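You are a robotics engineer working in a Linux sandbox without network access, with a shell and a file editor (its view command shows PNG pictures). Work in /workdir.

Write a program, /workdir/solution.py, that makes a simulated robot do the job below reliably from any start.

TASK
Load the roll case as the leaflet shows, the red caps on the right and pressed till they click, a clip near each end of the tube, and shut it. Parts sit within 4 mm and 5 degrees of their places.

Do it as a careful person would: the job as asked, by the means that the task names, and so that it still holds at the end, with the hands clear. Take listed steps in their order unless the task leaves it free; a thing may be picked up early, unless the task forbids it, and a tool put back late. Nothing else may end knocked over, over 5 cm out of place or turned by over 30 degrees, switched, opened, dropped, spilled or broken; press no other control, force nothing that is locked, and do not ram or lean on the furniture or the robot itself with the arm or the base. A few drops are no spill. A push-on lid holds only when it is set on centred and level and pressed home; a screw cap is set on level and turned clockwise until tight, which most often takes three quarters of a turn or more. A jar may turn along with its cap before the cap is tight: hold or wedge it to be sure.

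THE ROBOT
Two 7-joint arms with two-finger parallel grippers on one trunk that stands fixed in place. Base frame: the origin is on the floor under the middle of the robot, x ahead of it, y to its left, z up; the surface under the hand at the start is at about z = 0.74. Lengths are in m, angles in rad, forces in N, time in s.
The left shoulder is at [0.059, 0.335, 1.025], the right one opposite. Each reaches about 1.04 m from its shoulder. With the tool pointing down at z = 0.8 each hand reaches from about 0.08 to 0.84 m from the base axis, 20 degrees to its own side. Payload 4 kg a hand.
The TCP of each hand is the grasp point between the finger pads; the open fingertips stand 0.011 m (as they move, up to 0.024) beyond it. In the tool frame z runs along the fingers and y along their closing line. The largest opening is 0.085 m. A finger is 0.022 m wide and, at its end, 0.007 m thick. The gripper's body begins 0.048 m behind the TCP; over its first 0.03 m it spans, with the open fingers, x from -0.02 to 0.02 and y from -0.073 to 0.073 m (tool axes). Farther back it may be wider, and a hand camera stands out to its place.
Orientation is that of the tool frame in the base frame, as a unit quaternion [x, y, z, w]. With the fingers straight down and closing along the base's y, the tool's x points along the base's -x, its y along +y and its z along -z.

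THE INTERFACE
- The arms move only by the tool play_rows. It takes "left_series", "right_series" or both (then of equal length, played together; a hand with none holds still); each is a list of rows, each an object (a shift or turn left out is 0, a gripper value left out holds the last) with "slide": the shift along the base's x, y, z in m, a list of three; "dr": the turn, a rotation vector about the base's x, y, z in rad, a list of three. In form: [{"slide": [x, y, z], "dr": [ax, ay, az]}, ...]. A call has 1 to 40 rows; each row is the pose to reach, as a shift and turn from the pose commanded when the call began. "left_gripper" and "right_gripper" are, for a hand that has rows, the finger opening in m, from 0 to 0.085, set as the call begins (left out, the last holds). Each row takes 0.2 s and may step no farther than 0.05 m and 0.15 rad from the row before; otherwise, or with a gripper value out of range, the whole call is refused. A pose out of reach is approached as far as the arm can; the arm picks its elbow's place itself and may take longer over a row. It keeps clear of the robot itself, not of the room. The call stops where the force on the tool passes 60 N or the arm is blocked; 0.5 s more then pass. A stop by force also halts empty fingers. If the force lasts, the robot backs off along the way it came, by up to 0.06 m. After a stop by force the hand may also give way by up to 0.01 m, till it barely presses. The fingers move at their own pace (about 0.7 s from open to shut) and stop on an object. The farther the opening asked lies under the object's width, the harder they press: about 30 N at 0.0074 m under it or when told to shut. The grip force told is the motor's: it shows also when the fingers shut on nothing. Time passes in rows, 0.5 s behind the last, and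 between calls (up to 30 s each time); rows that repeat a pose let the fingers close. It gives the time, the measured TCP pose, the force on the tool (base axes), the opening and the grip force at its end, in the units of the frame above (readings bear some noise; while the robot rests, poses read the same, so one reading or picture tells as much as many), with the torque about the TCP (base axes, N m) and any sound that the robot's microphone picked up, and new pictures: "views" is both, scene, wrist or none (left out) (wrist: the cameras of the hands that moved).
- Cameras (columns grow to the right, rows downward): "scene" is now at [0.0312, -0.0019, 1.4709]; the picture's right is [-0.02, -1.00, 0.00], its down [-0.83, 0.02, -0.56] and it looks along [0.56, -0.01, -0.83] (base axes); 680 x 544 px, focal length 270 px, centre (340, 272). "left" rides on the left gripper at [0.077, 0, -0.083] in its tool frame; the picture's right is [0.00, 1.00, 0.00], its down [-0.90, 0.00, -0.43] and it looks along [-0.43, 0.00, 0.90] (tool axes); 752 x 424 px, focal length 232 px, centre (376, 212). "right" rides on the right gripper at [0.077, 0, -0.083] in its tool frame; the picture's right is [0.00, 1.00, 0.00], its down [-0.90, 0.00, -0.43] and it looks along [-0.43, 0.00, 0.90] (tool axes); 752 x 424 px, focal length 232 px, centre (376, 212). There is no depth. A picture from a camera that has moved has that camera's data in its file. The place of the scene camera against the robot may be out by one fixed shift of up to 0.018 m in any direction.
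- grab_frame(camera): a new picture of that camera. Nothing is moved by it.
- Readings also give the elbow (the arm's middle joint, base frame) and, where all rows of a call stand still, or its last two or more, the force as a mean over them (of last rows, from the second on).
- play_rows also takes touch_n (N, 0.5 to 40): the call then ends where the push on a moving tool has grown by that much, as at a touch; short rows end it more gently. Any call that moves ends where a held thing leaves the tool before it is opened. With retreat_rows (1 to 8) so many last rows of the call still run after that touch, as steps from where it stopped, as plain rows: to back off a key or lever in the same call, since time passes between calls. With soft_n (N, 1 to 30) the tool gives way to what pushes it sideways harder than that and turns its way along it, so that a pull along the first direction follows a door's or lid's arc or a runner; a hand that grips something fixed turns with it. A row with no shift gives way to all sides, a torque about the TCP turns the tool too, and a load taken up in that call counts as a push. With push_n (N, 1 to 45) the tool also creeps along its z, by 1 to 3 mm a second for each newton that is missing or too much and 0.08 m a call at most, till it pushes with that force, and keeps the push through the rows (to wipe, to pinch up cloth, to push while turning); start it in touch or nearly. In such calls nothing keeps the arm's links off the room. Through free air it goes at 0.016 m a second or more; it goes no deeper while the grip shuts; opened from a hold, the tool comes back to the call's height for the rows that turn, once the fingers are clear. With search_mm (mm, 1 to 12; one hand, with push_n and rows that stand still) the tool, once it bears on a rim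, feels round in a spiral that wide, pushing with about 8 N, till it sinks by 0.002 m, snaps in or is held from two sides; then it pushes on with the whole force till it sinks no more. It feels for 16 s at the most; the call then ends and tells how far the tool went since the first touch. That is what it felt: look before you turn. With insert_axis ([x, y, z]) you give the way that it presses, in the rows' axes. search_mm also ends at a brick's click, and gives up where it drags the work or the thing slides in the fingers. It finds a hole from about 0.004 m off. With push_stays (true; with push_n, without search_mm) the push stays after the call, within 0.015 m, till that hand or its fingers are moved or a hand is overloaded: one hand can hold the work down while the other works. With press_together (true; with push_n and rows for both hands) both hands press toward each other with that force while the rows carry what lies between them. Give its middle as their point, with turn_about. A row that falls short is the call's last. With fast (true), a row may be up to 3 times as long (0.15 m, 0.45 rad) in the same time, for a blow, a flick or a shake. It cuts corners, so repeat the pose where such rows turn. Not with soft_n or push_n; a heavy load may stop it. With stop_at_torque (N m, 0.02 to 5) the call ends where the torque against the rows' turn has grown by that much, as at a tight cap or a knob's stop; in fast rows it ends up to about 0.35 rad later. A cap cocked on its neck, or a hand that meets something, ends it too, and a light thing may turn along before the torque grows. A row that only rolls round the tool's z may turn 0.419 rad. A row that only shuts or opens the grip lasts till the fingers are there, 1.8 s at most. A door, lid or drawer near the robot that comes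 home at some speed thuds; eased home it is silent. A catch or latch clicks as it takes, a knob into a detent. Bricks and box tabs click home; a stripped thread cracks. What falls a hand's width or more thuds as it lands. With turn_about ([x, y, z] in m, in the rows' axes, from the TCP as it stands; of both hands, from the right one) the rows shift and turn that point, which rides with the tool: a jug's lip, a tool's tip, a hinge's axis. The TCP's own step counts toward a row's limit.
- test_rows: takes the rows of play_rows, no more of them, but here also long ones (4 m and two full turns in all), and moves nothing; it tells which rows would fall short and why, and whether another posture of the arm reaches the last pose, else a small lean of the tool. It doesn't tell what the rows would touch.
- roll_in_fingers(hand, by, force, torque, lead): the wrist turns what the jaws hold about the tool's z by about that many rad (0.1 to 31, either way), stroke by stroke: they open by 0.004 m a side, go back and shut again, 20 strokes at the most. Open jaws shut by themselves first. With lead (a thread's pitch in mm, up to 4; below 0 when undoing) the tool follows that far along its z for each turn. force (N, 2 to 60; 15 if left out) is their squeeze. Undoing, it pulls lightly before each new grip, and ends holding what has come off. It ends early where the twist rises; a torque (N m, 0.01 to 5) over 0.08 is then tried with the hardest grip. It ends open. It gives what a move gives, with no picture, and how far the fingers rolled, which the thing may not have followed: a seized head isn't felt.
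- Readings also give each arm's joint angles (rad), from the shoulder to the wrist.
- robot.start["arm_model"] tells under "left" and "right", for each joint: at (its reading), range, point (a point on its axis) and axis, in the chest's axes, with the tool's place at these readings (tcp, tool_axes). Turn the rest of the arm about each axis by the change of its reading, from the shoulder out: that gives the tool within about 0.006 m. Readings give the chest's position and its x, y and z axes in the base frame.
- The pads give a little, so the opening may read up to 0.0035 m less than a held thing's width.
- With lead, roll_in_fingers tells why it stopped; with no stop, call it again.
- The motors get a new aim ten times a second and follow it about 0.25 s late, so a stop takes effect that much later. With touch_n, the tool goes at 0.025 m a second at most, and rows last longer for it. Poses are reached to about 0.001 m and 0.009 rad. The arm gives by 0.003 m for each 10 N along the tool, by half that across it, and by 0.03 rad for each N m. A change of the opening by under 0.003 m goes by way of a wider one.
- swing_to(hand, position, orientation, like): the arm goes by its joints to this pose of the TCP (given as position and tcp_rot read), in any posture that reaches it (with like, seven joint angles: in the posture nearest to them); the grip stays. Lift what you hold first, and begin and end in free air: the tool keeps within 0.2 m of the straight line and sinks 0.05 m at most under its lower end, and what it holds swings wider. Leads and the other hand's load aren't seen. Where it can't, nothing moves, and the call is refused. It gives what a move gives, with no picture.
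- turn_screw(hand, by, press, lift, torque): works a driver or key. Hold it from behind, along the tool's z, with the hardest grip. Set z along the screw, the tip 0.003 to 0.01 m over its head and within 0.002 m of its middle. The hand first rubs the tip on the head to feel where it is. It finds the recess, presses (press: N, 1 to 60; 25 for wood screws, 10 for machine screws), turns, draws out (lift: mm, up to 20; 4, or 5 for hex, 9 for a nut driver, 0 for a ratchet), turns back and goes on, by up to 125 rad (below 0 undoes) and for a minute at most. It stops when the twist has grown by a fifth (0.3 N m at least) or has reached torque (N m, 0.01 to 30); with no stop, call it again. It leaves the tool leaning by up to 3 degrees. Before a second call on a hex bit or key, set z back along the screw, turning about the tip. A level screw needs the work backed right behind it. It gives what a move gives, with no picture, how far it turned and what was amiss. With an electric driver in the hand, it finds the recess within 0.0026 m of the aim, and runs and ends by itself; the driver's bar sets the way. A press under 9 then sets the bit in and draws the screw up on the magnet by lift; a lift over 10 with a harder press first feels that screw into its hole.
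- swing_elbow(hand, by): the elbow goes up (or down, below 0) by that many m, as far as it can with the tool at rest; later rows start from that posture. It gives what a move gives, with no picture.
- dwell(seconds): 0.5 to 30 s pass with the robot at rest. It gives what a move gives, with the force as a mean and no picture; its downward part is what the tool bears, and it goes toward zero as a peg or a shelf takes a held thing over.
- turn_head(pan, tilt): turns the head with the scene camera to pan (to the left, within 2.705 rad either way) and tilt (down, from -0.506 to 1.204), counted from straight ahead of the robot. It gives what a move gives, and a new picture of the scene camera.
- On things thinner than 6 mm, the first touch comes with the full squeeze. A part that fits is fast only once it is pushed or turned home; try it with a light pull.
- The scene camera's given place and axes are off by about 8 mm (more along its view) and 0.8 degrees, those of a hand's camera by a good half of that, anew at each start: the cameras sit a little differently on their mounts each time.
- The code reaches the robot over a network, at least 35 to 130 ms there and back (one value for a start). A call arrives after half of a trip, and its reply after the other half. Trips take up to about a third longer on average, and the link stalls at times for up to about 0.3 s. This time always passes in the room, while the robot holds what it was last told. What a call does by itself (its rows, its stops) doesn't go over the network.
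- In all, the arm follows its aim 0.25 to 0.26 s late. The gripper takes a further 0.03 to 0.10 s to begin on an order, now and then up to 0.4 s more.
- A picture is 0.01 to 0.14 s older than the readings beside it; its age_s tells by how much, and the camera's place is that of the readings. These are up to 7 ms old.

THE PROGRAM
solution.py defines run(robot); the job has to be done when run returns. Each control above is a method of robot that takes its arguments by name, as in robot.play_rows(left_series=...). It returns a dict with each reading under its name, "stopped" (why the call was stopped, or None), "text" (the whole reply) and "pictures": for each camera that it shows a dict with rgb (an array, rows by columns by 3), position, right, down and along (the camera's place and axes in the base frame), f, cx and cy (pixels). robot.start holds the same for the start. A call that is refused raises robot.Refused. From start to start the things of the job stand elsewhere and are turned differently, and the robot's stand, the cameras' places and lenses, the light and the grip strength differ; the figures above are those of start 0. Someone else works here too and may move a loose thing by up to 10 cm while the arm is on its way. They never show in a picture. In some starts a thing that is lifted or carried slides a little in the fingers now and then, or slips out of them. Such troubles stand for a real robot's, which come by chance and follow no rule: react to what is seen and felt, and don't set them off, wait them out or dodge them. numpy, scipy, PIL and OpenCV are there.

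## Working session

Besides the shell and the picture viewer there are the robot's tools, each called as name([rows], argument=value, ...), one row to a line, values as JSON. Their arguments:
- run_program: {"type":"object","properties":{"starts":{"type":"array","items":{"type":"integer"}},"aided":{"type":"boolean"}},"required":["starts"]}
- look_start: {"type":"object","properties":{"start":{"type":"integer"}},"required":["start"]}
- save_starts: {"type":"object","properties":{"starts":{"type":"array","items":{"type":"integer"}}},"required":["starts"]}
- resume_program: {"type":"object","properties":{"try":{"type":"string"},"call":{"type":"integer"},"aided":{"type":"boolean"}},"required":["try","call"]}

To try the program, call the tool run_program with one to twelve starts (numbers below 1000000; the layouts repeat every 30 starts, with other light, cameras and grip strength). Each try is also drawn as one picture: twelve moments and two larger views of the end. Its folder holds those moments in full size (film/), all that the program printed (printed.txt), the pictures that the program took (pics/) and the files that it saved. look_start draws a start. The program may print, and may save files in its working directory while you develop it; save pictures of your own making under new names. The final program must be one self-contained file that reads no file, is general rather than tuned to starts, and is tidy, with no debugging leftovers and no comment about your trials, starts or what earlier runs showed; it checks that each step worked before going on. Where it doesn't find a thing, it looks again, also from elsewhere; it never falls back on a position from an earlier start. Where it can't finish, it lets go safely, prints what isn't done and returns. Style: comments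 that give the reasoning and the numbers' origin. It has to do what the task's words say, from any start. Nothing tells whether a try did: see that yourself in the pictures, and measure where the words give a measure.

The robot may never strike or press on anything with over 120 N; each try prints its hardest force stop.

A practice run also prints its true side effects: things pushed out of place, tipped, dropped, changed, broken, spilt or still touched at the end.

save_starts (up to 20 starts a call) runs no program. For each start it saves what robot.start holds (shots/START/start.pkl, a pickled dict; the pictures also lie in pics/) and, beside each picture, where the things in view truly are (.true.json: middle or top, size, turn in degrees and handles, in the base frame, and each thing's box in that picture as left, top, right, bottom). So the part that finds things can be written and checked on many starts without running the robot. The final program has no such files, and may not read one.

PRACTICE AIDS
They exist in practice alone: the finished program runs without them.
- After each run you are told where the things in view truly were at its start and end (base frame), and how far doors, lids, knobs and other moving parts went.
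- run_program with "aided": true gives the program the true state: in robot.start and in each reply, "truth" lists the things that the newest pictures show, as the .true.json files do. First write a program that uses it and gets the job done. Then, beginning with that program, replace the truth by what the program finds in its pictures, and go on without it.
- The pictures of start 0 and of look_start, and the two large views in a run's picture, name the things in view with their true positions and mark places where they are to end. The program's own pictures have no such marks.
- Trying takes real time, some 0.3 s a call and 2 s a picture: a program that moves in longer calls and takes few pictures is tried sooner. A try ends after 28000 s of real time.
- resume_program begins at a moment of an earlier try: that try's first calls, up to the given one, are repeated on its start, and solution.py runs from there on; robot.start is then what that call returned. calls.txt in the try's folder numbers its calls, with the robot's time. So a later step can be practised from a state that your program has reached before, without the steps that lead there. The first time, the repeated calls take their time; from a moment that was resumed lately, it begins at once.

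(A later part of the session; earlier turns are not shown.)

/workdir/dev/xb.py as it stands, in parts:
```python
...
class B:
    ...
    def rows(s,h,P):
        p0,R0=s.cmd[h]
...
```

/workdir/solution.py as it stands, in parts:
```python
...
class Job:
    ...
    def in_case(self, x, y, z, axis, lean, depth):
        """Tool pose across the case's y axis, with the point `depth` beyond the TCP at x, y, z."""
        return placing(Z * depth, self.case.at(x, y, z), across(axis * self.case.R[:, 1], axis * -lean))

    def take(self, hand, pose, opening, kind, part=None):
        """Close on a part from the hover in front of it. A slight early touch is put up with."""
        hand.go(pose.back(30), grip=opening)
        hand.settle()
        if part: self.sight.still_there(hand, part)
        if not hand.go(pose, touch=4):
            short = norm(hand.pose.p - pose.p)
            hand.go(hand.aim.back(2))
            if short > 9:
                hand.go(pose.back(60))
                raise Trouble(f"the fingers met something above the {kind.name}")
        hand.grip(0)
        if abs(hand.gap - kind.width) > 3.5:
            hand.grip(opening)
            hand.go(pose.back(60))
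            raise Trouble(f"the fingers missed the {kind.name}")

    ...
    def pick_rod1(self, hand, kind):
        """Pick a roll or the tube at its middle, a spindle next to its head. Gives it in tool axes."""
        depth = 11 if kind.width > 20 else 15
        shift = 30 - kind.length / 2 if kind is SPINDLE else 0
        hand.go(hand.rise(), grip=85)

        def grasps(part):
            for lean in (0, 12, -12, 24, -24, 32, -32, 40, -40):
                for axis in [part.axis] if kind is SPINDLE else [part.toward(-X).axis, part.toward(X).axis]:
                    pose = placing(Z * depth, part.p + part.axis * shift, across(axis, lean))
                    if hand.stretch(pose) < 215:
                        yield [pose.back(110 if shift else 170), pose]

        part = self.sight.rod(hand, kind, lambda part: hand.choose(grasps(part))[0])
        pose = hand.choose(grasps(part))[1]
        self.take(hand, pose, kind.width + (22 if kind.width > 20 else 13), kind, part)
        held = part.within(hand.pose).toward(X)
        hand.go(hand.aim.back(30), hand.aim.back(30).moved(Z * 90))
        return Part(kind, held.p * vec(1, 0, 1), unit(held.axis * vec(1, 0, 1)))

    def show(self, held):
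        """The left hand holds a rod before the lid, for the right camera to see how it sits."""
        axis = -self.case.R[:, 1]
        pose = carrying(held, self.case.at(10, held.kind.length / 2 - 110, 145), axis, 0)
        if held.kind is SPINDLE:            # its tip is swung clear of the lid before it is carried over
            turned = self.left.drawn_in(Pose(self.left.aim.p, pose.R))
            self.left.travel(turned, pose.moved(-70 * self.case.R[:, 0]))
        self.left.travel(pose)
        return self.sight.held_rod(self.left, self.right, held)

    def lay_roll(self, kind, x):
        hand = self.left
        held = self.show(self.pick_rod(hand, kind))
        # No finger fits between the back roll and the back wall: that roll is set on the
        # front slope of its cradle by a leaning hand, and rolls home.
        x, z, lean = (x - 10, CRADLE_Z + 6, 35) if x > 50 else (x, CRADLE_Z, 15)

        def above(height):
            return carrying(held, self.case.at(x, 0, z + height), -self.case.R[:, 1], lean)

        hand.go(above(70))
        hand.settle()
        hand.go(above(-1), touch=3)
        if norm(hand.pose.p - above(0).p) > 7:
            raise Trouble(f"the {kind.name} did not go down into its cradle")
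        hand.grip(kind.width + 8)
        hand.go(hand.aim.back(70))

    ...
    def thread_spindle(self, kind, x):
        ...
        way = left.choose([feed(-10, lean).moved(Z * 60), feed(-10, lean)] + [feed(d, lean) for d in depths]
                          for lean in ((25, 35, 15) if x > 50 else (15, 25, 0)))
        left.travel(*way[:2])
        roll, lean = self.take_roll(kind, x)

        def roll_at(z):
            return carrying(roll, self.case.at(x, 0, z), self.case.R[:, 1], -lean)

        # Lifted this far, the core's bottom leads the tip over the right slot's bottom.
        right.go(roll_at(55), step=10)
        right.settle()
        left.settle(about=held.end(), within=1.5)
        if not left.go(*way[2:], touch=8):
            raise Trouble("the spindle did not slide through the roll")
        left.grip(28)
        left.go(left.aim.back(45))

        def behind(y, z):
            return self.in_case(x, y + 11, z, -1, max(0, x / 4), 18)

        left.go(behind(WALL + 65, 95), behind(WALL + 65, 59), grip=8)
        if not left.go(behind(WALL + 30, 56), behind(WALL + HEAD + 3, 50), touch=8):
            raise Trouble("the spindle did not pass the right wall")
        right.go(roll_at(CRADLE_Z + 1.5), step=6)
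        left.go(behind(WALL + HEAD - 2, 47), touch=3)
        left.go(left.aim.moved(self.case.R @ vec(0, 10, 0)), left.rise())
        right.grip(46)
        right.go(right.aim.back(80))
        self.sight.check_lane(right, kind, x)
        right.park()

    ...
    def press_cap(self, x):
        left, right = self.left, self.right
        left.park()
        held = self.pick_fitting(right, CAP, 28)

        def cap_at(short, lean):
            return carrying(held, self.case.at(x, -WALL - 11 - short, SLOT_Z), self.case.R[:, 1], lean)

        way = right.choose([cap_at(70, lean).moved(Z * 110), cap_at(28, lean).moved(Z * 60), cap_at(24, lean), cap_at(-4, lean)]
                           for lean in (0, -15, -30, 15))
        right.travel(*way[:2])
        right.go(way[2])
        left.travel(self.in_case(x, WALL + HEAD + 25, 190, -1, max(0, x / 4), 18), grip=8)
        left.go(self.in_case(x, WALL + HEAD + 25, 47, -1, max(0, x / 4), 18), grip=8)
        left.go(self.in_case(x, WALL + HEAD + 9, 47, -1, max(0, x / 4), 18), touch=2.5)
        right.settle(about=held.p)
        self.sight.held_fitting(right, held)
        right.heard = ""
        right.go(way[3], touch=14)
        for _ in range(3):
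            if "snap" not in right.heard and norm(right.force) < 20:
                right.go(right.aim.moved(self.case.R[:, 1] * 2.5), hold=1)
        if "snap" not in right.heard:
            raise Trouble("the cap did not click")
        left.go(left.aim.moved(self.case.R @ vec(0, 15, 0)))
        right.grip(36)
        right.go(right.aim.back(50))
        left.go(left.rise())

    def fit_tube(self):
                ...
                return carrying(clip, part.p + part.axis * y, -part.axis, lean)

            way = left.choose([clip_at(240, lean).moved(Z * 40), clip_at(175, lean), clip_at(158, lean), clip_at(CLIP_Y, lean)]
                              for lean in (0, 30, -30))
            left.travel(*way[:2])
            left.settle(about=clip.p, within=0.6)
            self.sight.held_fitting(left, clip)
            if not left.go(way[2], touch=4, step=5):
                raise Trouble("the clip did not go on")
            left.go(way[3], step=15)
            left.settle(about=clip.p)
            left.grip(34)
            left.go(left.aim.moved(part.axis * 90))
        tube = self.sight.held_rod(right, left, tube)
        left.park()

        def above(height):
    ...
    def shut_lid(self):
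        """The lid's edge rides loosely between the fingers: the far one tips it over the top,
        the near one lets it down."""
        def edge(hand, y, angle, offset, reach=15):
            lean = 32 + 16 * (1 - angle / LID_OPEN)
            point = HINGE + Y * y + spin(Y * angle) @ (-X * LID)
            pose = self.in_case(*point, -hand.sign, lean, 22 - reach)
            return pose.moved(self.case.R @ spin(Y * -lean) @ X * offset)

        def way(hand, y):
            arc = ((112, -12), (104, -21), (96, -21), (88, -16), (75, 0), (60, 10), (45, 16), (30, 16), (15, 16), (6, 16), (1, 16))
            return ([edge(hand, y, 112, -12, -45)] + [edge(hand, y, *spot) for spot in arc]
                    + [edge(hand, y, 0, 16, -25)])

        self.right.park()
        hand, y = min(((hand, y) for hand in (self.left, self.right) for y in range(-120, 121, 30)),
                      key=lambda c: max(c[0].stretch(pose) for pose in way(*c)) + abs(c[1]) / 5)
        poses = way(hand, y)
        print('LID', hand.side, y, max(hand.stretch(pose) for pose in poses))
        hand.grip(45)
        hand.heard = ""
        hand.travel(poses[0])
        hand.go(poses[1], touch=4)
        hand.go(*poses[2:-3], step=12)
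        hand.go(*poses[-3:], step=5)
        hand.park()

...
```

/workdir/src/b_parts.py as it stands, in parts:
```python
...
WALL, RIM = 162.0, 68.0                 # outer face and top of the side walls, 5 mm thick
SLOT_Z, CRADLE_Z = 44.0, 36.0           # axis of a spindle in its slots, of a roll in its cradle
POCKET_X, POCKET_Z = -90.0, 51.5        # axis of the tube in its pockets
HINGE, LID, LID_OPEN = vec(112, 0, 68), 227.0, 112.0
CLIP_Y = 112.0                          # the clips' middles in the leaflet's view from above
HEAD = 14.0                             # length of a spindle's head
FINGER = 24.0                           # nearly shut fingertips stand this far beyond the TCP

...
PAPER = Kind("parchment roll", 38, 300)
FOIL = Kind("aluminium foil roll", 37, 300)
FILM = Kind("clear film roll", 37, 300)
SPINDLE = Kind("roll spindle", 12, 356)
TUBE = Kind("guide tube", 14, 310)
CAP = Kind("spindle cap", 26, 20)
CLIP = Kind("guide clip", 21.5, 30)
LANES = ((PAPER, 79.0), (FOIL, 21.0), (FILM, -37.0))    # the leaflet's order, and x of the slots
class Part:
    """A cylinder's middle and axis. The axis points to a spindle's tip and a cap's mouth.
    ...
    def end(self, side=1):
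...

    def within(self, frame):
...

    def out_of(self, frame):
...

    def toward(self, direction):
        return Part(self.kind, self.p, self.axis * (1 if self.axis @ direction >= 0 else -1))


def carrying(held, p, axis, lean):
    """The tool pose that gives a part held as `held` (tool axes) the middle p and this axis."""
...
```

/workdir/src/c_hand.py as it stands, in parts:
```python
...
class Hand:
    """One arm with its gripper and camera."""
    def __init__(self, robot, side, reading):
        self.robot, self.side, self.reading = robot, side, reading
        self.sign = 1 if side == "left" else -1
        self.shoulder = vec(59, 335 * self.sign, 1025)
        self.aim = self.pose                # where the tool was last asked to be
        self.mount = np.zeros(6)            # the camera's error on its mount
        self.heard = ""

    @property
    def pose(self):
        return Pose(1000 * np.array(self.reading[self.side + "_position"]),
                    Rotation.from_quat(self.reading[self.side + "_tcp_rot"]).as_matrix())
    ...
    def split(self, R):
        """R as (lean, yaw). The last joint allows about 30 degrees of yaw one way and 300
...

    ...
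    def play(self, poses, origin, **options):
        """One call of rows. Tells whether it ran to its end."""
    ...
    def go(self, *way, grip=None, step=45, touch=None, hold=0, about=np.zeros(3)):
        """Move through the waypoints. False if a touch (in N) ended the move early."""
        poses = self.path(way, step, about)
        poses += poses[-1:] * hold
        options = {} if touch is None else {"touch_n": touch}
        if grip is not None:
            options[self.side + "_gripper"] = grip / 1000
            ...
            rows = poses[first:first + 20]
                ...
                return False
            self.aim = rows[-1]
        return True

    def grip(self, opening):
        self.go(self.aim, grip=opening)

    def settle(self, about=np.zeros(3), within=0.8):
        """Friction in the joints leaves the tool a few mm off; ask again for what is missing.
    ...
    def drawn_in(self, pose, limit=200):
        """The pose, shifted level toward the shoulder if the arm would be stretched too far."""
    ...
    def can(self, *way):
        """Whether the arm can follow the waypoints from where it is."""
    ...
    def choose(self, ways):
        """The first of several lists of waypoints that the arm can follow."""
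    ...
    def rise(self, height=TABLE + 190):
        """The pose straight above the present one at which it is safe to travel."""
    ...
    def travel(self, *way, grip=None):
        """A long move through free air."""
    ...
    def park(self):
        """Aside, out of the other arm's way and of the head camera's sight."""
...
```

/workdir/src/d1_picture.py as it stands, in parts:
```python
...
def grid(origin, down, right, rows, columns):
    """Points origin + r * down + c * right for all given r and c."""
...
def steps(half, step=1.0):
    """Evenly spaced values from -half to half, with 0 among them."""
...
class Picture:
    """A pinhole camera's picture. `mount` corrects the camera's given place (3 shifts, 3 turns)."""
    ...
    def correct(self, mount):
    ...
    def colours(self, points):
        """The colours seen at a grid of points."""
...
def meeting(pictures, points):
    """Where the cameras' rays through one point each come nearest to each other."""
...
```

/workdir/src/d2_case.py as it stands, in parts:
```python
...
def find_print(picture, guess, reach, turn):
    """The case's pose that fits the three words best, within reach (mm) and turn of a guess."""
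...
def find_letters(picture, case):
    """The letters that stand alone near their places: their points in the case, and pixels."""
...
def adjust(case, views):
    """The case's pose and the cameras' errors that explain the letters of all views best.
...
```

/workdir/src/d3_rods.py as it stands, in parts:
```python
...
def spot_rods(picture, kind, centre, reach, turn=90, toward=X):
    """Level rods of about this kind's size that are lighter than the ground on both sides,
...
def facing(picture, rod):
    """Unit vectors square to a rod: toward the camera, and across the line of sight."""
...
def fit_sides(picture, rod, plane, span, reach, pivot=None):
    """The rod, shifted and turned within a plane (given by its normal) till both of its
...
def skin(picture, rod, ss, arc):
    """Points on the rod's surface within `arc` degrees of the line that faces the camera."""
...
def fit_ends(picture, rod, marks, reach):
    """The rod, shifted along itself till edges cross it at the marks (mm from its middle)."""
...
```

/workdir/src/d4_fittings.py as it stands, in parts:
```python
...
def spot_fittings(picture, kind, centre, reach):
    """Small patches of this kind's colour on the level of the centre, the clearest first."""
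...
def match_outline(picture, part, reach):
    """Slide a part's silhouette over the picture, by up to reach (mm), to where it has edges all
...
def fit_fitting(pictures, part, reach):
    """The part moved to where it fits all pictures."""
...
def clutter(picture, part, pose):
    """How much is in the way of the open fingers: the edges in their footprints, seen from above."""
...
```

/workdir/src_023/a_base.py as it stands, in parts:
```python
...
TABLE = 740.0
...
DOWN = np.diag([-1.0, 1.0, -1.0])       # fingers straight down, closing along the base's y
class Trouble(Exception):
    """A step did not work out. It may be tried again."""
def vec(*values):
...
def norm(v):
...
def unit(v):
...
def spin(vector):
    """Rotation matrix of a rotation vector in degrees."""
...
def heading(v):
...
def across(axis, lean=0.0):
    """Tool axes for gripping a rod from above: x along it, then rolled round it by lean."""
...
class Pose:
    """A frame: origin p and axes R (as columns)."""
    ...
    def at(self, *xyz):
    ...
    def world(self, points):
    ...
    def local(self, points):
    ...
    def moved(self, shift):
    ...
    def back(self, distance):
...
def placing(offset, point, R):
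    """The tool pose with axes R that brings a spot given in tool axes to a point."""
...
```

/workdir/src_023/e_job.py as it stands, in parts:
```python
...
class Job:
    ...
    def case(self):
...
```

View /workdir/dev/a.png

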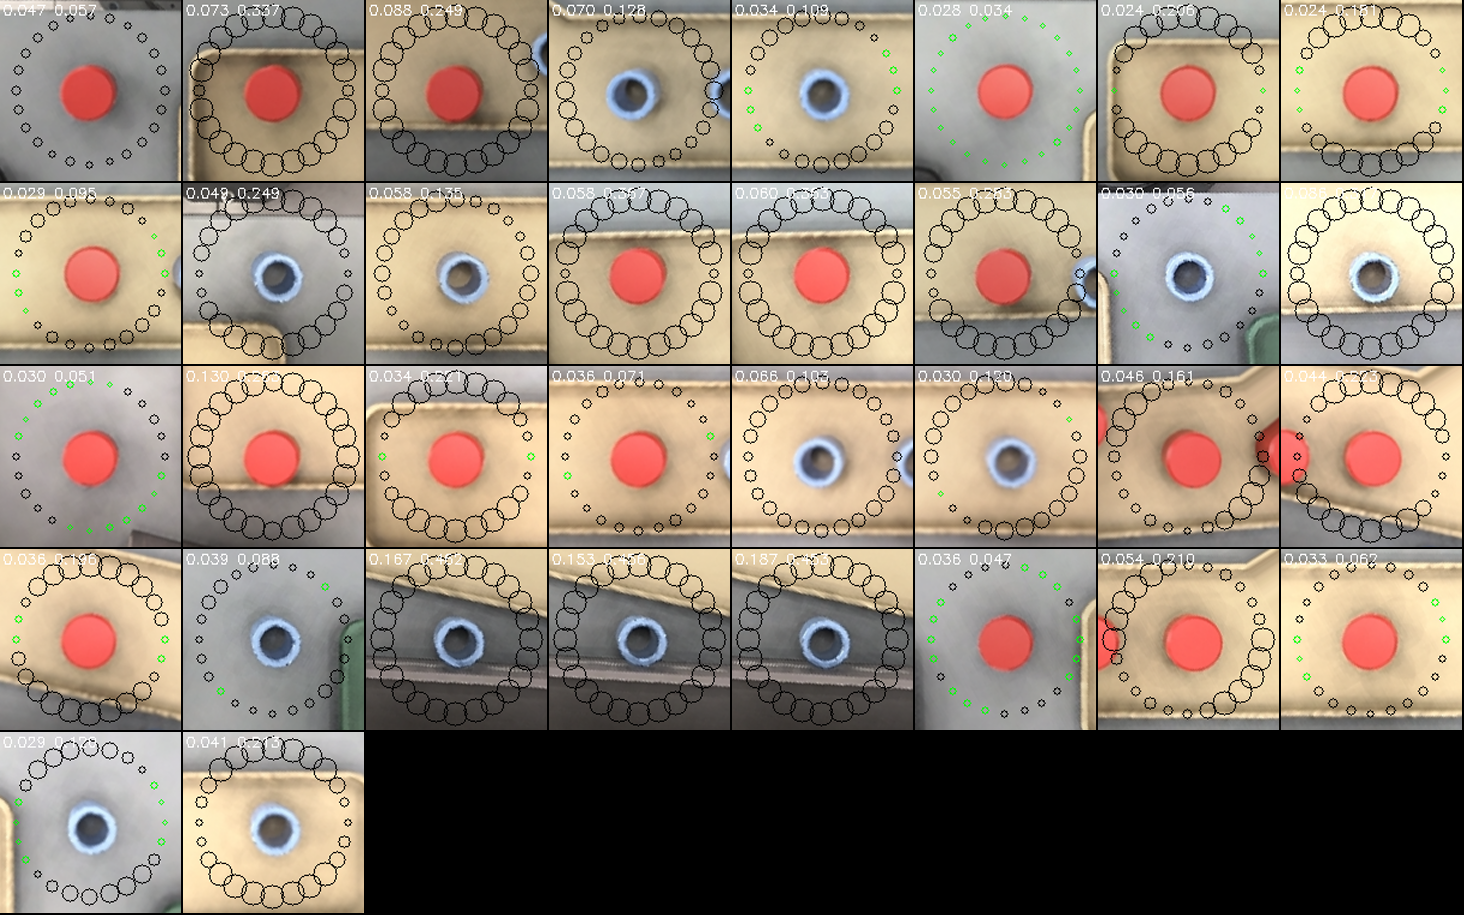

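```bash
cd /workdir; cat > src/d5_sight.py <<'EOF'


# ---------------------------------------------------------------- where to look from

EYE = Pose(vec(77, 0, -83), spin(Y * -25.5) @ np.column_stack([Y, -X, Z]))     # in the tool's axes
GAZE = spin(Y * -8) @ Z                 # the middle of what the gripper leaves in sight
WORKPLACE = vec(480, 0, TABLE)          # with 620 mm round it, all that the hands can reach
HEAD_TURNS = ((0, 0.95), (0.35, 0.85), (-0.35, 1.05))


class Sight:
    """Finds things: roughly with the head's camera, then closely with a hand's."""

    def __init__(self, robot, left, right):
        self.robot, self.left, self.right = robot, left, right
        self.case = None
        self.head_error = np.zeros(3)

    def look(self, hand):
        return Picture(self.robot.grab_frame(camera=hand.side)["pictures"][hand.side], hand.mount)

    def overviews(self):
        """Pictures of the table, each with the head turned elsewhere."""
        for pan, tilt in HEAD_TURNS:
            picture = Picture(self.robot.turn_head(pan=pan, tilt=tilt)["pictures"]["scene"], np.zeros(6))
            picture.correct(np.append(self.head_error @ picture.given.R, np.zeros(3)))
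            yield picture

    def view(self, hand, target, yaws, distance, aside=0.0):
        """A picture of the target from above, the camera `aside` along the fingers' closing line.
        The hand takes the first yaw that suits, and leans if the arm is too short or too long."""
        level = unit((target - hand.shoulder) * vec(1, 1, 0))
        poses = []
        for lean in (0, 15, -15, 30):
            for yaw in yaws:
                R = spin(np.cross(level, Z) * lean) @ spin(Z * yaw) @ DOWN
                poses.append(placing(EYE.p + GAZE * distance - Y * aside, target, R))
        hand.go(hand.rise(), grip=85)
        hand.travel(*hand.choose([pose.moved(Z * max(0, TABLE + 190 - pose.p[2])), pose] for pose in poses
                                 if hand.stretch(pose) < 220 and self.clear_of_case(pose, 85)))
        return self.look(hand)

    def clear_of_case(self, pose, opening):
        """Whether the fingers, their links and the camera keep off the case and its open lid."""
        corners = [(11, opening / 2 + 7, FINGER), (11, opening / 2 + 14, -15), (20, opening / 2 + 35, -35),
                   (20, 73, -48), (45, 45, -120)]
        points = [(x * i, y * j, z) for x, y, z in corners for i in (1, -1) for j in (1, -1)]
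        x, y, z = self.case.local(pose.world(points + [(100, 25, -70), (100, -25, -70)])).T
        box = (abs(x) < 110) & (abs(y) < WALL + 22) & (z < np.where((x < -100) & (abs(y) < WALL - 8), 40, RIM + 4))
        lid = (x > HINGE[0] - 15 + 0.4 * (z - RIM)) & (abs(y) < WALL + 15) & (z < RIM + LID)
        return not (box | lid).any()

    def on_table(self, part):
        """Whether a part is neither in the case nor one of the pictures on the leaflet behind it."""
        x, y, _ = self.case.local(part.p)
        return x < 130 and (x < -112 or abs(y) > WALL + 30) and part.p[0] > 150 and abs(part.p[1]) < 540

    def survey(self):
        """Find the case, and by it the errors of all three cameras."""
        for picture in self.overviews():
            try:
                rough = self.case = find_print(picture, Pose(WORKPLACE, np.eye(3)), 260, 40)
                break
            except Trouble:
                continue
        else:
            raise Trouble("the case is not in sight")
        views = [self.views_of_print(hand) for hand in (self.right, self.left)]
        self.case, (self.right.mount, self.left.mount), misfit = adjust(self.case, views)
        if misfit > 0.6:
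            raise Trouble("the views of the case do not agree")
        self.head_error += self.case.p - rough.p

    def views_of_print(self, hand):
        """Turned and leaning views, the highest first: they tell a camera's error from the case's."""
        views = []
        for x, y, z, yaw, lean in ((-20, 0, 150, 0, 10), (-40, 30, 100, 30, 10), (-10, -50, 150, 90, 0),
                                   (-50, 20, 120, 150, 0), (-20, 0, 95, 90, 22), (0, 10, 105, 0, 25)):
            pose = Pose(self.case.at(x, y * hand.sign, z),
                        self.case.R @ spin(Y * -lean) @ spin(Z * yaw * hand.sign) @ DOWN)
            pose = hand.drawn_in(pose, 215)
            if not (self.clear_of_case(pose, 85) and hand.can(pose)):
                continue
            hand.travel(pose, grip=85)
            picture = self.look(hand)
            try:
                self.case = find_print(picture, self.case, 60, 4)
            except Trouble:
                continue
            letters = find_letters(picture, self.case)
            if len(letters) >= 5:
                views.append((picture, letters))
        hand.park()
        if len(views) < 3:
            raise Trouble(f"the {hand.side} camera cannot read the case's print")
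        return views

    def rod(self, kind):
        """A loose roll, spindle or tube; of several, the leftmost."""
        thick = kind.width > 20
        like, level = (FOIL, Z * 22) if thick else (SPINDLE, Z * 24)    # axes' heights in the trays
        for turn, picture in zip((30, 90, 90), self.overviews()):
            rough = [rod for rod in spot_rods(picture, like, WORKPLACE + level, 620, turn)
                     if rod.score > 10 / turn and self.on_table(rod)]
            while rough:
                first = rough[0]
                group = [rod for rod in rough[:4] if norm(rod.p - first.p) < 170 and abs(rod.axis @ first.axis) > 0.98]
                rough = [rod for rod in rough if rod not in group]
                hand = self.left if first.p[1] > 0 else self.right
                try:
                    return hand, self.rod_among(hand, kind, group)
                except Trouble:
                    hand.park()
        raise Trouble(f"no {kind.name} is in sight")

    def rod_among(self, hand, kind, group):
        """Look at some rods from two places, the picture's long side along them."""
        like, axis = group[0].kind, group[0].toward(X).axis
        middle = (max(group, key=lambda rod: rod.p[1]).p + min(group, key=lambda rod: rod.p[1]).p) / 2
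        yaws = [heading(axis) + 90 * hand.sign, heading(axis) - 90 * hand.sign]
        top = self.view(hand, middle, yaws, 270)
        slanted = self.view(hand, middle, [heading(axis), heading(axis) + 180], 300, 110 * hand.sign)
        rods = []
        for rod in spot_rods(top, like, middle, 130, 6, axis)[:len(group) + 1]:
            if rod.score > 0.3:
                rod = fit_sides(top, rod, Z, (-135, 135), 6)
                rods.append(tell_apart(top, rod))
        rods = [rod for rod in sort_rolls(rods, (top, slanted)) if rod.kind is kind and rod.score > 1.5]
        if not rods:
            raise Trouble(f"none of these is the {kind.name}")
        rod = max(rods, key=lambda rod: rod.p[1])
        p = meeting((top, slanted), (rod.p, fit_sides(slanted, rod, Z, (-100, 100), 10).p))
        if p[2] < rod.p[2] - 8:             # it is not in its tray's rests
            rod.p = vec(p[0], p[1], max(p[2], TABLE + kind.width / 2))
        return rod

    def held_rod(self, holder, observer, held):
        """How a rod sits in the holder's fingers. The other hand looks at its end from the front,
        past the side of its own gripper, with the plain lid behind it."""
        kind, tool = held.kind, holder.pose
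        part = held.out_of(tool).toward(-Y * holder.sign)
        stretch = [part.end() + part.axis * 20, part.end() - part.axis * 90]
        ways = []
        for lean in (35, 28, 42, 20):
            for yaw in (80, 90, 70):
                for distance in (165, 135):
                    R = self.case.R @ spin(Y * -lean) @ spin(Z * yaw * observer.sign) @ DOWN
                    eye = part.end() - part.axis * 35 + self.case.R @ spin(Y * max(15, 45 - lean)) @ X * -distance
                    pose = placing(EYE.p, eye, R)
                    u, v, w = EYE.local(pose.local(stretch)).T
                    if (abs(u) < 1.45 * w).all() and (v < 0).all() and (v > -0.85 * w).all():
                        ways.append([observer.rise(), pose.moved(Z * 40), pose])
        observer.travel(*observer.choose(ways))
        picture = self.look(observer)
        grip = (tool.p - part.p) @ part.axis
        part = fit_sides(picture, part, tool.R[:, 1], (max(kind.length / 2 - 170, 30), kind.length / 2 - 12),
                         (kind.length / 2 - grip) / 10, grip)
        ended = fit_ends(picture, part, (kind.length / 2,), 15)
        observer.park()
        if part.score < 2.5 or ended.score < 1.5:
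            raise Trouble(f"the {kind.name} is not seen in the {holder.side} hand")
        return ended.within(tool).toward(X), picture

    def laid(self, kind, x, z):
        """A roll or the tube as it lies in the case, and the picture of it."""
        part = Part(kind, self.case.at(x, 0, z), self.case.R[:, 1])
        picture = self.view(self.right, part.p, [heading(self.case.R[:, 0])], 215)
        part = fit_sides(picture, part, Z, (-135, 135), 10)
        ended = fit_ends(picture, part, (-kind.length / 2, kind.length / 2), 7)
        if part.score < 2.5:
            raise Trouble(f"the {kind.name} is not seen in its place")
        return ended, picture

    def fitting(self, hand, kind):
        """A loose cap or clip, the one most to this hand's side, and a picture from over it."""
        for least, picture in zip((0.17, 0.14, 0.1), self.overviews()):
            rough = [part for part in spot_fittings(picture, kind, WORKPLACE + Z * 15, 560)
                     if part.score > least and self.on_table(part)]
            for part in sorted(rough[:3], key=lambda part: -part.p[1] * hand.sign):
                try:
                    return self.fitting_near(hand, part)
                except Trouble:
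                    continue
            hand.park()
        raise Trouble(f"no {kind.name} is in sight")

    def fitting_near(self, hand, rough):
        kind = rough.kind
        yaws = [yaw * hand.sign for yaw in (60, 100, 20, 150, 200)]
        slanted = self.view(hand, rough.p, yaws, 170, 100)
        top = self.view(hand, rough.p, yaws, 180)
        near = [part for part in spot_fittings(top, kind, rough.p, 70) if part.score > 0.12]
        if not near:
            raise Trouble(f"the {kind.name} is gone")
        x, y, _ = min(near, key=lambda part: norm(part.p - rough.p)).p
        guesses = [Part(kind, vec(x, y, TABLE + 2 + kind.length / 2), -Z)]
        guesses += [Part(kind, vec(x, y, TABLE + 2 + kind.width / 2), spin(Z * yaw) @ X) for yaw in range(0, 180, 6)]
        part = max((match_outline(top, guess, 5) for guess in guesses), key=lambda part: part.score)
        part = fit_fitting((top, slanted), part, 5)
        if part.score < 0.75:
            raise Trouble(f"this is no {kind.name}")
        return part, top

    def confirm(self, hand, part):
        """Someone may have moved the part since it was found."""
        picture = self.look(hand)
        if part.kind.length < 100:
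            there = match_outline(picture, part, 4).score > 0.63
        else:
            grip = (hand.pose.p - part.p) @ part.axis
            there = fit_sides(picture, part, Z, (grip - 20, grip + 90), 4).score > 2.5
        if not there:
            raise Trouble(f"the {part.kind.name} has been moved")
EOF
cat >> src/d3_rods.py <<'EOF'


def tell_apart(picture, rod):
    """The rod with its ends fitted. A thin one is the tube or a spindle, whose bright shaft is
    32 mm longer; the spindle's axis is made to point from its broad head to its tip."""
    if rod.kind.width > 20:
        return fit_ends(picture, rod, (-150, 150), 25)
    tube = fit_ends(picture, Part(TUBE, rod.p, rod.axis), (-155, 155), 35)
    shaft = fit_ends(picture, rod, (-171, 171), 35)
    if tube.score > shaft.score:
        return tube
    front, side = facing(picture, shaft)

    def head(way):
        beyond = picture.colours(grid(shaft.p + shaft.axis * way * 180, shaft.axis, side, steps(3), steps(20))).mean((0, 2))
        return abs(beyond[10:31].mean() - beyond[:5].mean()) + abs(beyond[10:31].mean() - beyond[-5:].mean())

    axis = shaft.toward(X).axis
    return Part(SPINDLE, shaft.p - axis * HEAD / 2, axis, shaft.score)


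def sort_rolls(rods, pictures):
    """Give the rolls their kinds. The parchment is tan. The foil mirrors the dark tray, and is
    darker than the film; the film is loaded last, so a lone white roll is the film."""
    def colour(rod):
        return np.mean([picture.colours(skin(picture, rod, steps(110, 4), 70)).mean((0, 1)) for picture in pictures], 0)

    rolls = sorted((rod for rod in rods if rod.kind.width > 20), key=lambda rod: -colour(rod)[0])
    whites = [FILM, FOIL]
    for rod in rolls:
        red, _, blue = colour(rod)
        rod.kind = PAPER if blue < 0.65 * red else whites.pop(0) if whites else None
    return rods
EOF
```

```text
(no output)
```

```bash
cd /workdir; python - <<'EOF'
s=open('src/d3_rods.py').read()
a=s.index("    front, side = facing(picture, shaft)\n"); b=s.index("    axis = shaft.toward(X).axis")
s=s[:a]+s[b:]
open('src/d3_rods.py','w').write(s)
s=open('src/d5_sight.py').read()
s=s.replace("slanted = self.view(hand, rough.p, yaws, 170, 100)","slanted = self.view(hand, rough.p, yaws, 170, 100 * hand.sign)")
open('src/d5_sight.py','w').write(s)
s=open('src/b_parts.py').read()
s=s.replace("CLIP_Y = 112.0","CLIP_Y = 113.0").replace("FINGER = 24.0                           # nearly shut","FINGER = 23.0                           # nearly shut")
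s=s.replace('''        return Part(self.kind, self.p, self.axis * (1 if self.axis @ direction >= 0 else -1))
''','''        return Part(self.kind, self.p, self.axis * (1 if self.axis @ direction >= 0 else -1), self.score)

    def gripped(self, tool):
        """The part in tool axes, once the flat pads have centred and squared it."""
        return Part(self.kind, tool.local(self.p) * (1, 0, 1), unit(self.axis @ tool.R * (1, 0, 1)))
''')
open('src/b_parts.py','w').write(s)
s=open('src/c_hand.py').read()
s=s.replace('''        self.heard = ""

    @property
    def pose''','''        self.heard = ""
        self.trail = []                     # while it holds something: its way since the grip

    @property
    def pose''')
s=s.replace('''            self.aim = rows[-1]
        return True
''','''            self.aim = rows[-1]
            if self.trail:
                self.trail += rows
        return True
''')
s=s.replace('''        self.go(self.aim, grip=opening)
''','''        self.go(self.aim, grip=opening)
        self.trail = [] if opening else [self.aim]
''')
open('src/c_hand.py','w').write(s)
EOF
cat > src/e_job.py <<'EOF'


# ---------------------------------------------------------------- the job

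class Job:
    def __init__(self, robot):
        reading = dict(robot.start)
        self.left, self.right = Hand(robot, "left", reading), Hand(robot, "right", reading)
        self.sight = Sight(robot, self.left, self.right)

    @property
    def case(self):
        return self.sight.case

    def in_case(self, x, y, z, axis, lean, depth):
        """Tool pose across the case's y axis, with the point `depth` beyond the TCP at x, y, z."""
        return placing(Z * depth, self.case.at(x, y, z), across(axis * self.case.R[:, 1], axis * -lean))

    # ------------------------------------------------------------ picking up

    def take(self, hand, part, pose, opening, confirm=True):
        """Close on a part from the hover in front of it. A slight early touch is put up with."""
        hand.go(pose.back(30), grip=opening)
        hand.settle()
        if confirm:
            self.sight.confirm(hand, part)
        if not hand.go(pose, touch=4):
            short = norm(hand.pose.p - pose.p)
            hand.go(hand.aim.back(2))
            if short > 9:
                raise Trouble(f"the fingers met something above the {part.kind.name}")
        hand.grip(0)
        if abs(hand.gap - part.kind.width) > 3.5:
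            hand.grip(opening)
            raise Trouble(f"the fingers missed the {part.kind.name}")
        return part.gripped(hand.pose)

    def pick_rod(self, hand, kind):
        """Pick a roll or the tube at its middle, a spindle next to its head. Gives it in tool axes."""
        finder, part = self.sight.rod(kind)
        if finder is not hand:
            finder.park()
        depth = 11 if kind.width > 20 else 15
        shift = 30 - kind.length / 2 if kind is SPINDLE else 0
        grasps = [placing(Z * depth, part.p + part.axis * shift, across(axis, lean))
                  for lean in (0, 12, -12, 24, -24, 32, -32, 40, -40)
                  for axis in ([part.axis] if kind is SPINDLE else [part.toward(-X).axis, part.toward(X).axis])]
        hover, pose = hand.choose([pose.back(130), pose] for pose in grasps if hand.stretch(pose) < 215)
        hand.travel(hand.rise(), hover, grip=85)
        held = self.take(hand, part.toward(pose.R[:, 0]), pose, kind.width + (22 if kind.width > 20 else 13))
        hand.go(hand.aim.back(30), hand.aim.back(30).moved(Z * 90))
        return held

    def pick_fitting(self, hand, kind):
        """Pick a cap or a clip where the fingers have most room. Gives it in tool axes.
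        A cap is taken by a leaning hand, which then clears the table with the cap level."""
        part, picture = self.sight.fitting(hand, kind)
        opening = kind.width + 11
        if abs(part.axis[2]) < 0.5:
            grasps = [placing(Z * 16, part.p, across(part.axis * way)) for way in (1, -1)]
        else:
            grasps = [placing(Z * (FINGER - (0 if kind is CAP else 3)), part.p, spin(Z * yaw * hand.sign) @ spin(Y * -lean) @ DOWN)
                      for yaw in range(-20, 290, 10) for lean in ((22,) if kind is CAP else (0, 15))]

        def cost(pose):
            lean_and_yaw = hand.split(pose.R)
            return (max(clutter(picture, part, pose), 0.05) * 500 + max(0, hand.stretch(pose) - 170) / 2
                    + abs(lean_and_yaw[3] * hand.sign - 90) / 25 + norm(lean_and_yaw[:3]))

        grasps = sorted((pose for pose in grasps if self.sight.clear_of_case(pose, opening)), key=cost)
        hover, pose = hand.choose([pose.back(90), pose] for pose in grasps)
        hand.travel(hover)
        held = self.take(hand, part, pose, opening)
        hand.go(hand.aim.moved(Z * 90))
        return held

    # ------------------------------------------------------------ rolls and spindles

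    def show(self, held):
        """The left hand holds a rod before the lid, for the right camera to see how it sits.
        The rod's end is kept near the robot's middle, where the right arm has room to look."""
        end = np.clip(-85 - self.case.p[1], -90, 40)
        pose = carrying(held, self.case.at(10, end + held.kind.length / 2, 155), -self.case.R[:, 1], 0)
        if held.kind is SPINDLE:            # its tip is swung clear of the lid before it is carried over
            turned = self.left.drawn_in(Pose(self.left.aim.p, pose.R))
            self.left.travel(turned, pose.moved(-70 * self.case.R[:, 0]))
        self.left.travel(pose)
        held, _ = self.sight.held_rod(self.left, self.right, held)
        self.right.park()
        return held

    def lay_roll(self, kind, x):
        hand = self.left
        held = self.show(self.pick_rod(hand, kind))
        # No finger fits between the back roll and the back wall: that roll is set on the
        # front slope of its cradle by a leaning hand, and rolls home.
        x, z, lean = (x - 10, CRADLE_Z + 6, 35) if x > 50 else (x, CRADLE_Z, 15)

        def above(height):
            return carrying(held, self.case.at(x, 0, z + height), -self.case.R[:, 1], lean)

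        hand.go(above(70))
        hand.settle()
        hand.go(above(-1), touch=3)
        if norm(hand.pose.p - above(0).p) > 7:
            raise Trouble(f"the {kind.name} did not go down into its cradle")
        hand.grip(kind.width + 8)
        hand.go(hand.aim.back(70))
        hand.park()

    def take_roll(self, roll, x):
        """The right hand grips a roll in its lane. Gives the tool pose for a place of the roll."""
        hand = self.right
        lean = 52 if x > 50 else 25
        pose = self.in_case(x - 1, -35, CRADLE_Z, 1, lean, 16)
        hand.travel(pose.back(80), grip=46)
        held = Part(roll.kind, vec(self.take(hand, roll, pose, 46, confirm=False).p[0], 0, 16), X)
        return lambda y, z: carrying(held, self.case.at(x, y, z), self.case.R[:, 1], -lean)

    def thread_spindle(self, kind, x):
        left, right = self.left, self.right
        roll, _ = self.sight.laid(kind, x, CRADLE_Z)
        right.park()
        held = self.show(self.pick_rod(left, SPINDLE))

        def feed(depth, lean):
            # The core leaves 8 mm of play. It is used to keep the head high and near at first,
            # clear of the roll tray and the leaflet's stand.
            slope = min(5, math.degrees(5.5 / max(depth, 1)))
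            axis = self.case.R @ spin(Z * slope * (x > 50) * 0.8) @ spin(X * slope) @ -Y
            return carrying(held, self.case.at(x, WALL, 57) + axis * (depth - SPINDLE.length / 2), axis, lean)

        depths = (12, 30, 60, 90, 140, 220, held.end()[0] - 20)
        way = left.choose([feed(-10, lean).moved(Z * 60 - X * 20), feed(-10, lean)] + [feed(d, lean) for d in depths]
                          for lean in ((25, 35, 15) if x > 50 else (15, 25, 0)))
        left.travel(*way[:2])
        roll_at = self.take_roll(roll, x)
        # Lifted this far, the core's bottom leads the tip over the right slot's bottom.
        right.go(roll_at(0, 55), step=10)
        right.settle()
        left.settle(about=held.end(), within=1.5)
        if not left.go(*way[2:], touch=8):
            raise Trouble("the spindle did not slide through the roll")
        left.grip(28)
        left.go(left.aim.back(45))

        def behind(y, z):
            return self.in_case(x, y + 11, z, -1, max(0, x / 4), 18)

        left.go(behind(WALL + 65, 95), behind(WALL + 65, 59), grip=8)
        if not left.go(behind(WALL + 30, 56), behind(WALL + HEAD + 3, 50), touch=8):
            raise Trouble("the spindle did not pass the right wall")
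        # Pressing the cap on will push the spindle, and the roll with it, some 3 mm to the left.
        right.go(roll_at(-2.5, CRADLE_Z + 1.5), step=6)
        left.go(behind(WALL + HEAD - 2, 47), touch=3)
        left.go(left.aim.moved(self.case.R @ vec(0, 10, 0)), left.rise())
        right.grip(46)
        right.go(right.aim.back(80))
        right.park()
        left.park()

    def centre_roll(self, kind, x):
        for _ in range(3):
            roll, _ = self.sight.laid(kind, x, CRADLE_Z + 1)
            if abs(self.case.local(roll.p)[1]) < 2:
                return
            roll_at = self.take_roll(roll, x)
            self.right.go(roll_at(0, CRADLE_Z + 2), step=3)
            self.right.settle(within=0.6)
            self.right.grip(46)
            self.right.go(self.right.aim.back(80))
        raise Trouble(f"the {kind.name} is not in the middle")

    # ------------------------------------------------------------ caps

    def press_cap(self, x):
        left, right = self.left, self.right
        held = self.pick_fitting(right, CAP)

        def cap_at(short, lean):
            return carrying(held, self.case.at(x, -WALL - 11 - short, SLOT_Z), self.case.R[:, 1], lean)

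        way = right.choose([cap_at(70, lean).moved(Z * 110), cap_at(28, lean).moved(Z * 60), cap_at(24, lean), cap_at(-4, lean)]
                           for lean in (0, -15, -30, 15))
        right.travel(*way[:2])
        right.go(way[2])
        left.travel(self.in_case(x, WALL + HEAD + 25, 190, -1, max(0, x / 4), 18), grip=8)
        left.go(self.in_case(x, WALL + HEAD + 25, 47, -1, max(0, x / 4), 18), grip=8)
        left.go(self.in_case(x, WALL + HEAD + 9, 47, -1, max(0, x / 4), 18), touch=2.5)
        right.settle(about=held.p)
        self.sight.look(right)
        right.heard = ""
        right.go(way[3], touch=14)
        for _ in range(3):
            if "snap" not in right.heard and norm(right.force) < 20:
                right.go(right.aim.moved(self.case.R[:, 1] * 2.5), hold=1)
        if "snap" not in right.heard:
            raise Trouble("the cap did not click")
        left.go(left.aim.moved(self.case.R @ vec(0, 15, 0)))
        right.grip(36)
        right.go(right.aim.back(50))
        left.park()
        right.park()

    # ------------------------------------------------------------ the tube and its clips

    def fit_tube(self):
        left, right = self.left, self.right
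        tube = self.pick_rod(right, TUBE)
        axis = self.case.R[:, 1]
        # The tube's left end is held near the robot's middle, some 0.5 m out: room for both arms.
        station = self.case.at(np.clip(480 - self.case.p[0], -110, 20), np.clip(-140 - self.case.p[1], -190, -110), 185)
        for side in (1, -1):
            right.travel(carrying(tube, station - axis * 190, axis * side, 0))
            clip = self.pick_fitting(left, CLIP)
            left.go(left.rise())
            right.travel(carrying(tube, station, axis * side, 0))
            tube, _ = self.sight.held_rod(right, left, tube)
            part = tube.out_of(right.pose).toward(axis)

            def clip_at(y, lean):
                return carrying(clip, part.p + part.axis * y, -part.axis, lean)

            way = left.choose([clip_at(240, lean).moved(Z * 40), clip_at(175, lean), clip_at(158, lean), clip_at(CLIP_Y, lean)]
                              for lean in (0, 30, -30))
            left.travel(left.aim.moved(axis * 120), *way[:2])
            left.settle(about=clip.p, within=0.6)
            self.sight.look(left)
            if not left.go(way[2], touch=4, step=5):
                raise Trouble("the clip did not go on")
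            left.go(way[3], step=15)
            left.settle(about=clip.p)
            left.grip(34)
            left.go(left.aim.moved(part.axis * 90))
            tube, picture = self.sight.held_rod(right, left, tube)
            left.park()

        def above(height):
            return carrying(tube, self.case.at(POCKET_X, 0, POCKET_Z + height), -self.case.R[:, 1], 0)

        right.travel(above(60))
        right.go(above(28))
        right.settle()
        right.go(above(-1), touch=3)
        right.grip(24)
        right.go(right.aim.back(80))
        self.sight.laid(TUBE, POCKET_X, POCKET_Z)
        right.park()

    # ------------------------------------------------------------ the lid

    def shut_lid(self):
        """The lid's edge rides loosely between the fingers: the far one tips it over the top,
        the near one lets it down."""
        def edge(hand, y, angle, offset, reach=15):
            lean = 32 + 16 * (1 - angle / LID_OPEN)
            point = HINGE + Y * y + spin(Y * angle) @ (-X * LID)
            pose = self.in_case(*point, -hand.sign, lean, 22 - reach)
            return pose.moved(self.case.R @ spin(Y * -lean) @ X * offset)

        def way(hand, y):
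            arc = ((112, -12), (104, -21), (96, -21), (88, -16), (75, 0), (60, 10), (45, 16), (30, 16), (15, 16), (6, 16), (1, 16))
            return ([edge(hand, y, 112, -12, -45)] + [edge(hand, y, *spot) for spot in arc]
                    + [edge(hand, y, 0, 16, -25)])

        hand, y = min(((hand, y) for hand in (self.left, self.right) for y in range(-120, 121, 30)),
                      key=lambda c: max(c[0].stretch(pose) for pose in way(*c)) + abs(c[1]) / 5)
        poses = way(hand, y)
        hand.grip(45)
        hand.heard = ""
        hand.travel(poses[0])
        hand.go(poses[1], touch=4)
        hand.go(*poses[2:-3], step=12)
        hand.go(*poses[-3:], step=5)
        hand.park()
        if "click" not in hand.heard:
            raise Trouble("the lid did not click shut")

    # ------------------------------------------------------------ the whole

    def withdraw(self):
        """Put back what the hands hold, the way it came, and take them aside."""
        for hand in (self.left, self.right):
            if hand.trail and hand.gap > 5:
                way, hand.trail = hand.trail[::-1], []
                hand.go(*way[:-3], step=48)
                hand.go(*way[-3:], touch=4)
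            hand.grip(min(85, hand.gap + 9))
            if hand.aim.p[2] < TABLE + 150:
                hand.go(hand.aim.back(50))
            hand.park()

    def attempt(self, step, *arguments):
        for tries_left in (2, 1, 0):
            try:
                return step(*arguments)
            except Trouble as trouble:
                print(f"{trouble}; trying again" if tries_left else trouble)
                self.withdraw()
        raise Trouble("three tries failed")

    def run(self):
        self.left.park()
        self.right.park()
        self.attempt(self.sight.survey)
        for kind, x in LANES:
            self.attempt(self.lay_roll, kind, x)
            self.attempt(self.thread_spindle, kind, x)
        for _, x in LANES:
            self.attempt(self.press_cap, x)
        for kind, x in LANES:
            self.attempt(self.centre_roll, kind, x)
        self.right.park()
        self.attempt(self.fit_tube)
        self.attempt(self.shut_lid)


def run(robot):
    Job(robot).run()
EOF
python - <<'EOF'
s=open('/workdir/src/d5_sight.py').read()
s=s.replace("""        ended = fit_ends(picture, part, (kind.length / 2,), 15)
        observer.park()
""","""        ended = fit_ends(picture, part, (kind.length / 2,), 15)
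""")
open('/workdir/src/d5_sight.py','w').write(s)
EOF
cat > src/z_dev.py <<'EOF'


# ======== development only
import pickle, builtins, sys, traceback
LOGF = open('log.txt', 'w')
ST = {'n': 0, 'all': [], 'job': None}
np.set_printoptions(precision=1, suppress=True, linewidth=200)
def print(*a):
    builtins.print('!!', *a, file=LOGF, flush=True); builtins.print(*a)
def log(*a):
    builtins.print(*a, file=LOGF, flush=True)
def tparts(kind):
    out = []
    for t in ST['all']:
        if t['name'] == kind.name:
            a = spin(Z * (t['yaw'] + 90)) @ spin(Y * (t['tilt'] - 90)) @ X
            out.append(Part(kind, 1000 * np.array(t['centre']), a if kind.length > 100 or t['tilt'] > 45 else -Z))
    return out
def err(part):
    c = tparts(part.kind)
    return (part.p - min(c, key=lambda q: norm(q.p - part.p)).p) if c else np.full(3, np.nan)
class Spy:
    def __init__(self, robot):
        self.r, self.start, self.Refused, self.calls = robot, robot.start, robot.Refused, 0
    def __getattr__(self, name):
        def call(**k):
            self.calls += 1
            try:
                reply = getattr(self.r, name)(**k)
            except self.Refused as e:
                log('REFUSED', name, str(e)[:200]); raise
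            job = ST['job']
            if reply.get('truth'): ST['all'] = reply['truth']
            if name in ('grab_frame', 'turn_head'):
                cam = k.get('camera', 'scene'); ST['n'] += 1
                f = sys._getframe(1); names = []
                while f and len(names) < 4: names.append(f.f_code.co_name); f = f.f_back
                tag = [n for n in names if n not in ('look', 'view', 'overviews')][0].replace('_', '')
                p = dict(reply['pictures'][cam]); p.update(truth=reply.get('truth') or [], cam=cam, tag=tag, case=job.case and (job.case.p, job.case.R),
                    tools={h.side: (h.pose.p, h.pose.R, h.gap) for h in (job.left, job.right)}, head_error=job.sight.head_error,
                    mount={'left': job.left.mount, 'right': job.right.mount, 'scene': np.zeros(6)}[cam])
                pickle.dump(p, open(f"p{ST['n']:03d}_{cam}_{tag}.pkl", 'wb')); log(f"  pic {ST['n']} {cam} {tag}")
            elif name == 'test_rows':
                for s in ('left', 'right'):
                    if reply.get(s + " hand would fall short"): log('   test', s, reply[s + " hand would fall short"][:140])
            else:
                s = k.get('hand') or ('left' if 'left_series' in k else 'right'); hand = getattr(job, s)
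                P = Pose(1000 * np.array(reply[s + '_position']), Rotation.from_quat(reply[s + '_tcp_rot']).as_matrix())
                ex = [l[:150] for l in reply['text'].split('\n') if not l.startswith(('time_s', 'left_', 'right_', 'chest', 'head pan')) and 'joints allow' not in l]
                near = ''
                if hand.trail and reply.get('truth'):
                    c = [(norm((P.local(1000 * np.array(t['centre'])) - [0, 0, 15]) * [0.1, 1, 1]), i, t) for i, t in enumerate(reply['truth']) if 'tray' not in t['name'] and 'case' not in t['name']]
                    if c: t = min(c)[2]; near = f" HOLD {t['name'][-8:]} {P.local(1000 * np.array(t['centre']))} t{t['tilt']}"
                log(f"{s[0]} #{self.calls} {name if name != 'play_rows' else ''} {reply['time_s']:.1f} {P.p.round()} F{reply[s + '_ft_force']} g{1000 * reply[s + '_finger_gap']:.1f} q{np.round(reply[s + '_joint angles'], 1).tolist()}{near}", *ex)
            return reply
        return call
def wrap(cls, name, after=None, before=False):
    old = getattr(cls, name)
    def new(self, *a, **k):
        if before: log('STEP', name, *[getattr(x, 'name', x) for x in a], '#', ST['spy'].calls)
        r = old(self, *a, **k)
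        if after: after(self, r, *a)
        return r
    new.__name__ = name
    setattr(cls, name, new)
def a_survey(s, r):
    t = [t for t in ST['all'] if t['name'] == 'roll case']
    log('SEE case', s.case.p, round(heading(s.case.R[:, 0]), 2), t and (t[0]['centre'], t[0]['yaw'] + 90), s.left.mount, s.right.mount, s.head_error)
wrap(Sight, 'survey', a_survey)
wrap(Sight, 'rod', lambda s, r, kind: log('SEE rod', kind.name, r[1].p, 'err', err(r[1]), round(r[1].score, 1)))
wrap(Sight, 'held_rod', lambda s, r, h, o, held: log('SEE held', held.kind.name, held.p, r[0].p, 'tilt', round(math.degrees(r[0].axis[2]), 1), 'err', err(r[0].out_of(h.pose)) @ h.pose.R))
wrap(Sight, 'laid', lambda s, r, kind, x, z: log('SEE laid', kind.name, s.case.local(r[0].p), 'err', err(r[0]) @ s.case.R, round(r[0].score, 1)))
wrap(Sight, 'fitting', lambda s, r, h, kind: log('SEE fitting', kind.name, r[0].p, r[0].axis, 'err', err(r[0]), round(r[0].score, 2)))
for n in ('lay_roll', 'thread_spindle', 'press_cap', 'centre_roll', 'fit_tube', 'shut_lid', 'withdraw'):
    wrap(Job, n, before=True)
_init = Job.__init__
def init(self, robot):
    _init(self, robot); ST['job'] = self
Job.__init__ = init
_run = run
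def run(robot):
    ST['spy'] = Spy(robot)
    try:
        _run(ST['spy'])
    except Exception:
        print(traceback.format_exc()[-700:])
    for k in (PAPER, FOIL, FILM, SPINDLE, CAP, TUBE, CLIP):
        if ST['all']: log('AT', k.name, [ST['job'].case.local(q.p).round(1).tolist() for q in tparts(k)])
EOF
cat > build.sh <<'EOF'
#!/bin/bash
# build.sh [extra trailer files]
cd /workdir/src; cat a_base.py b_parts.py c_hand.py d1_picture.py d2_case.py d3_rods.py d4_fittings.py d5_sight.py e_job.py "$@" > ../solution.py
python -m pyflakes ../solution.py 2>/dev/null; python -c "import ast;ast.parse(open('/workdir/solution.py').read())"
EOF
cat > dev/brief.sh <<'EOF'
#!/bin/bash
# brief.sh NNN [pattern] [width]
for d in /workdir/runs/$1_start*; do echo "== $d"; grep -hE "${2:-^!!|REFUSED|Error|heard: [^s]|left the|slid}" $d/log.txt | cut -c1-${3:-200}; done
EOF
./build.sh z_dev.py
```

```text
(no output)
```

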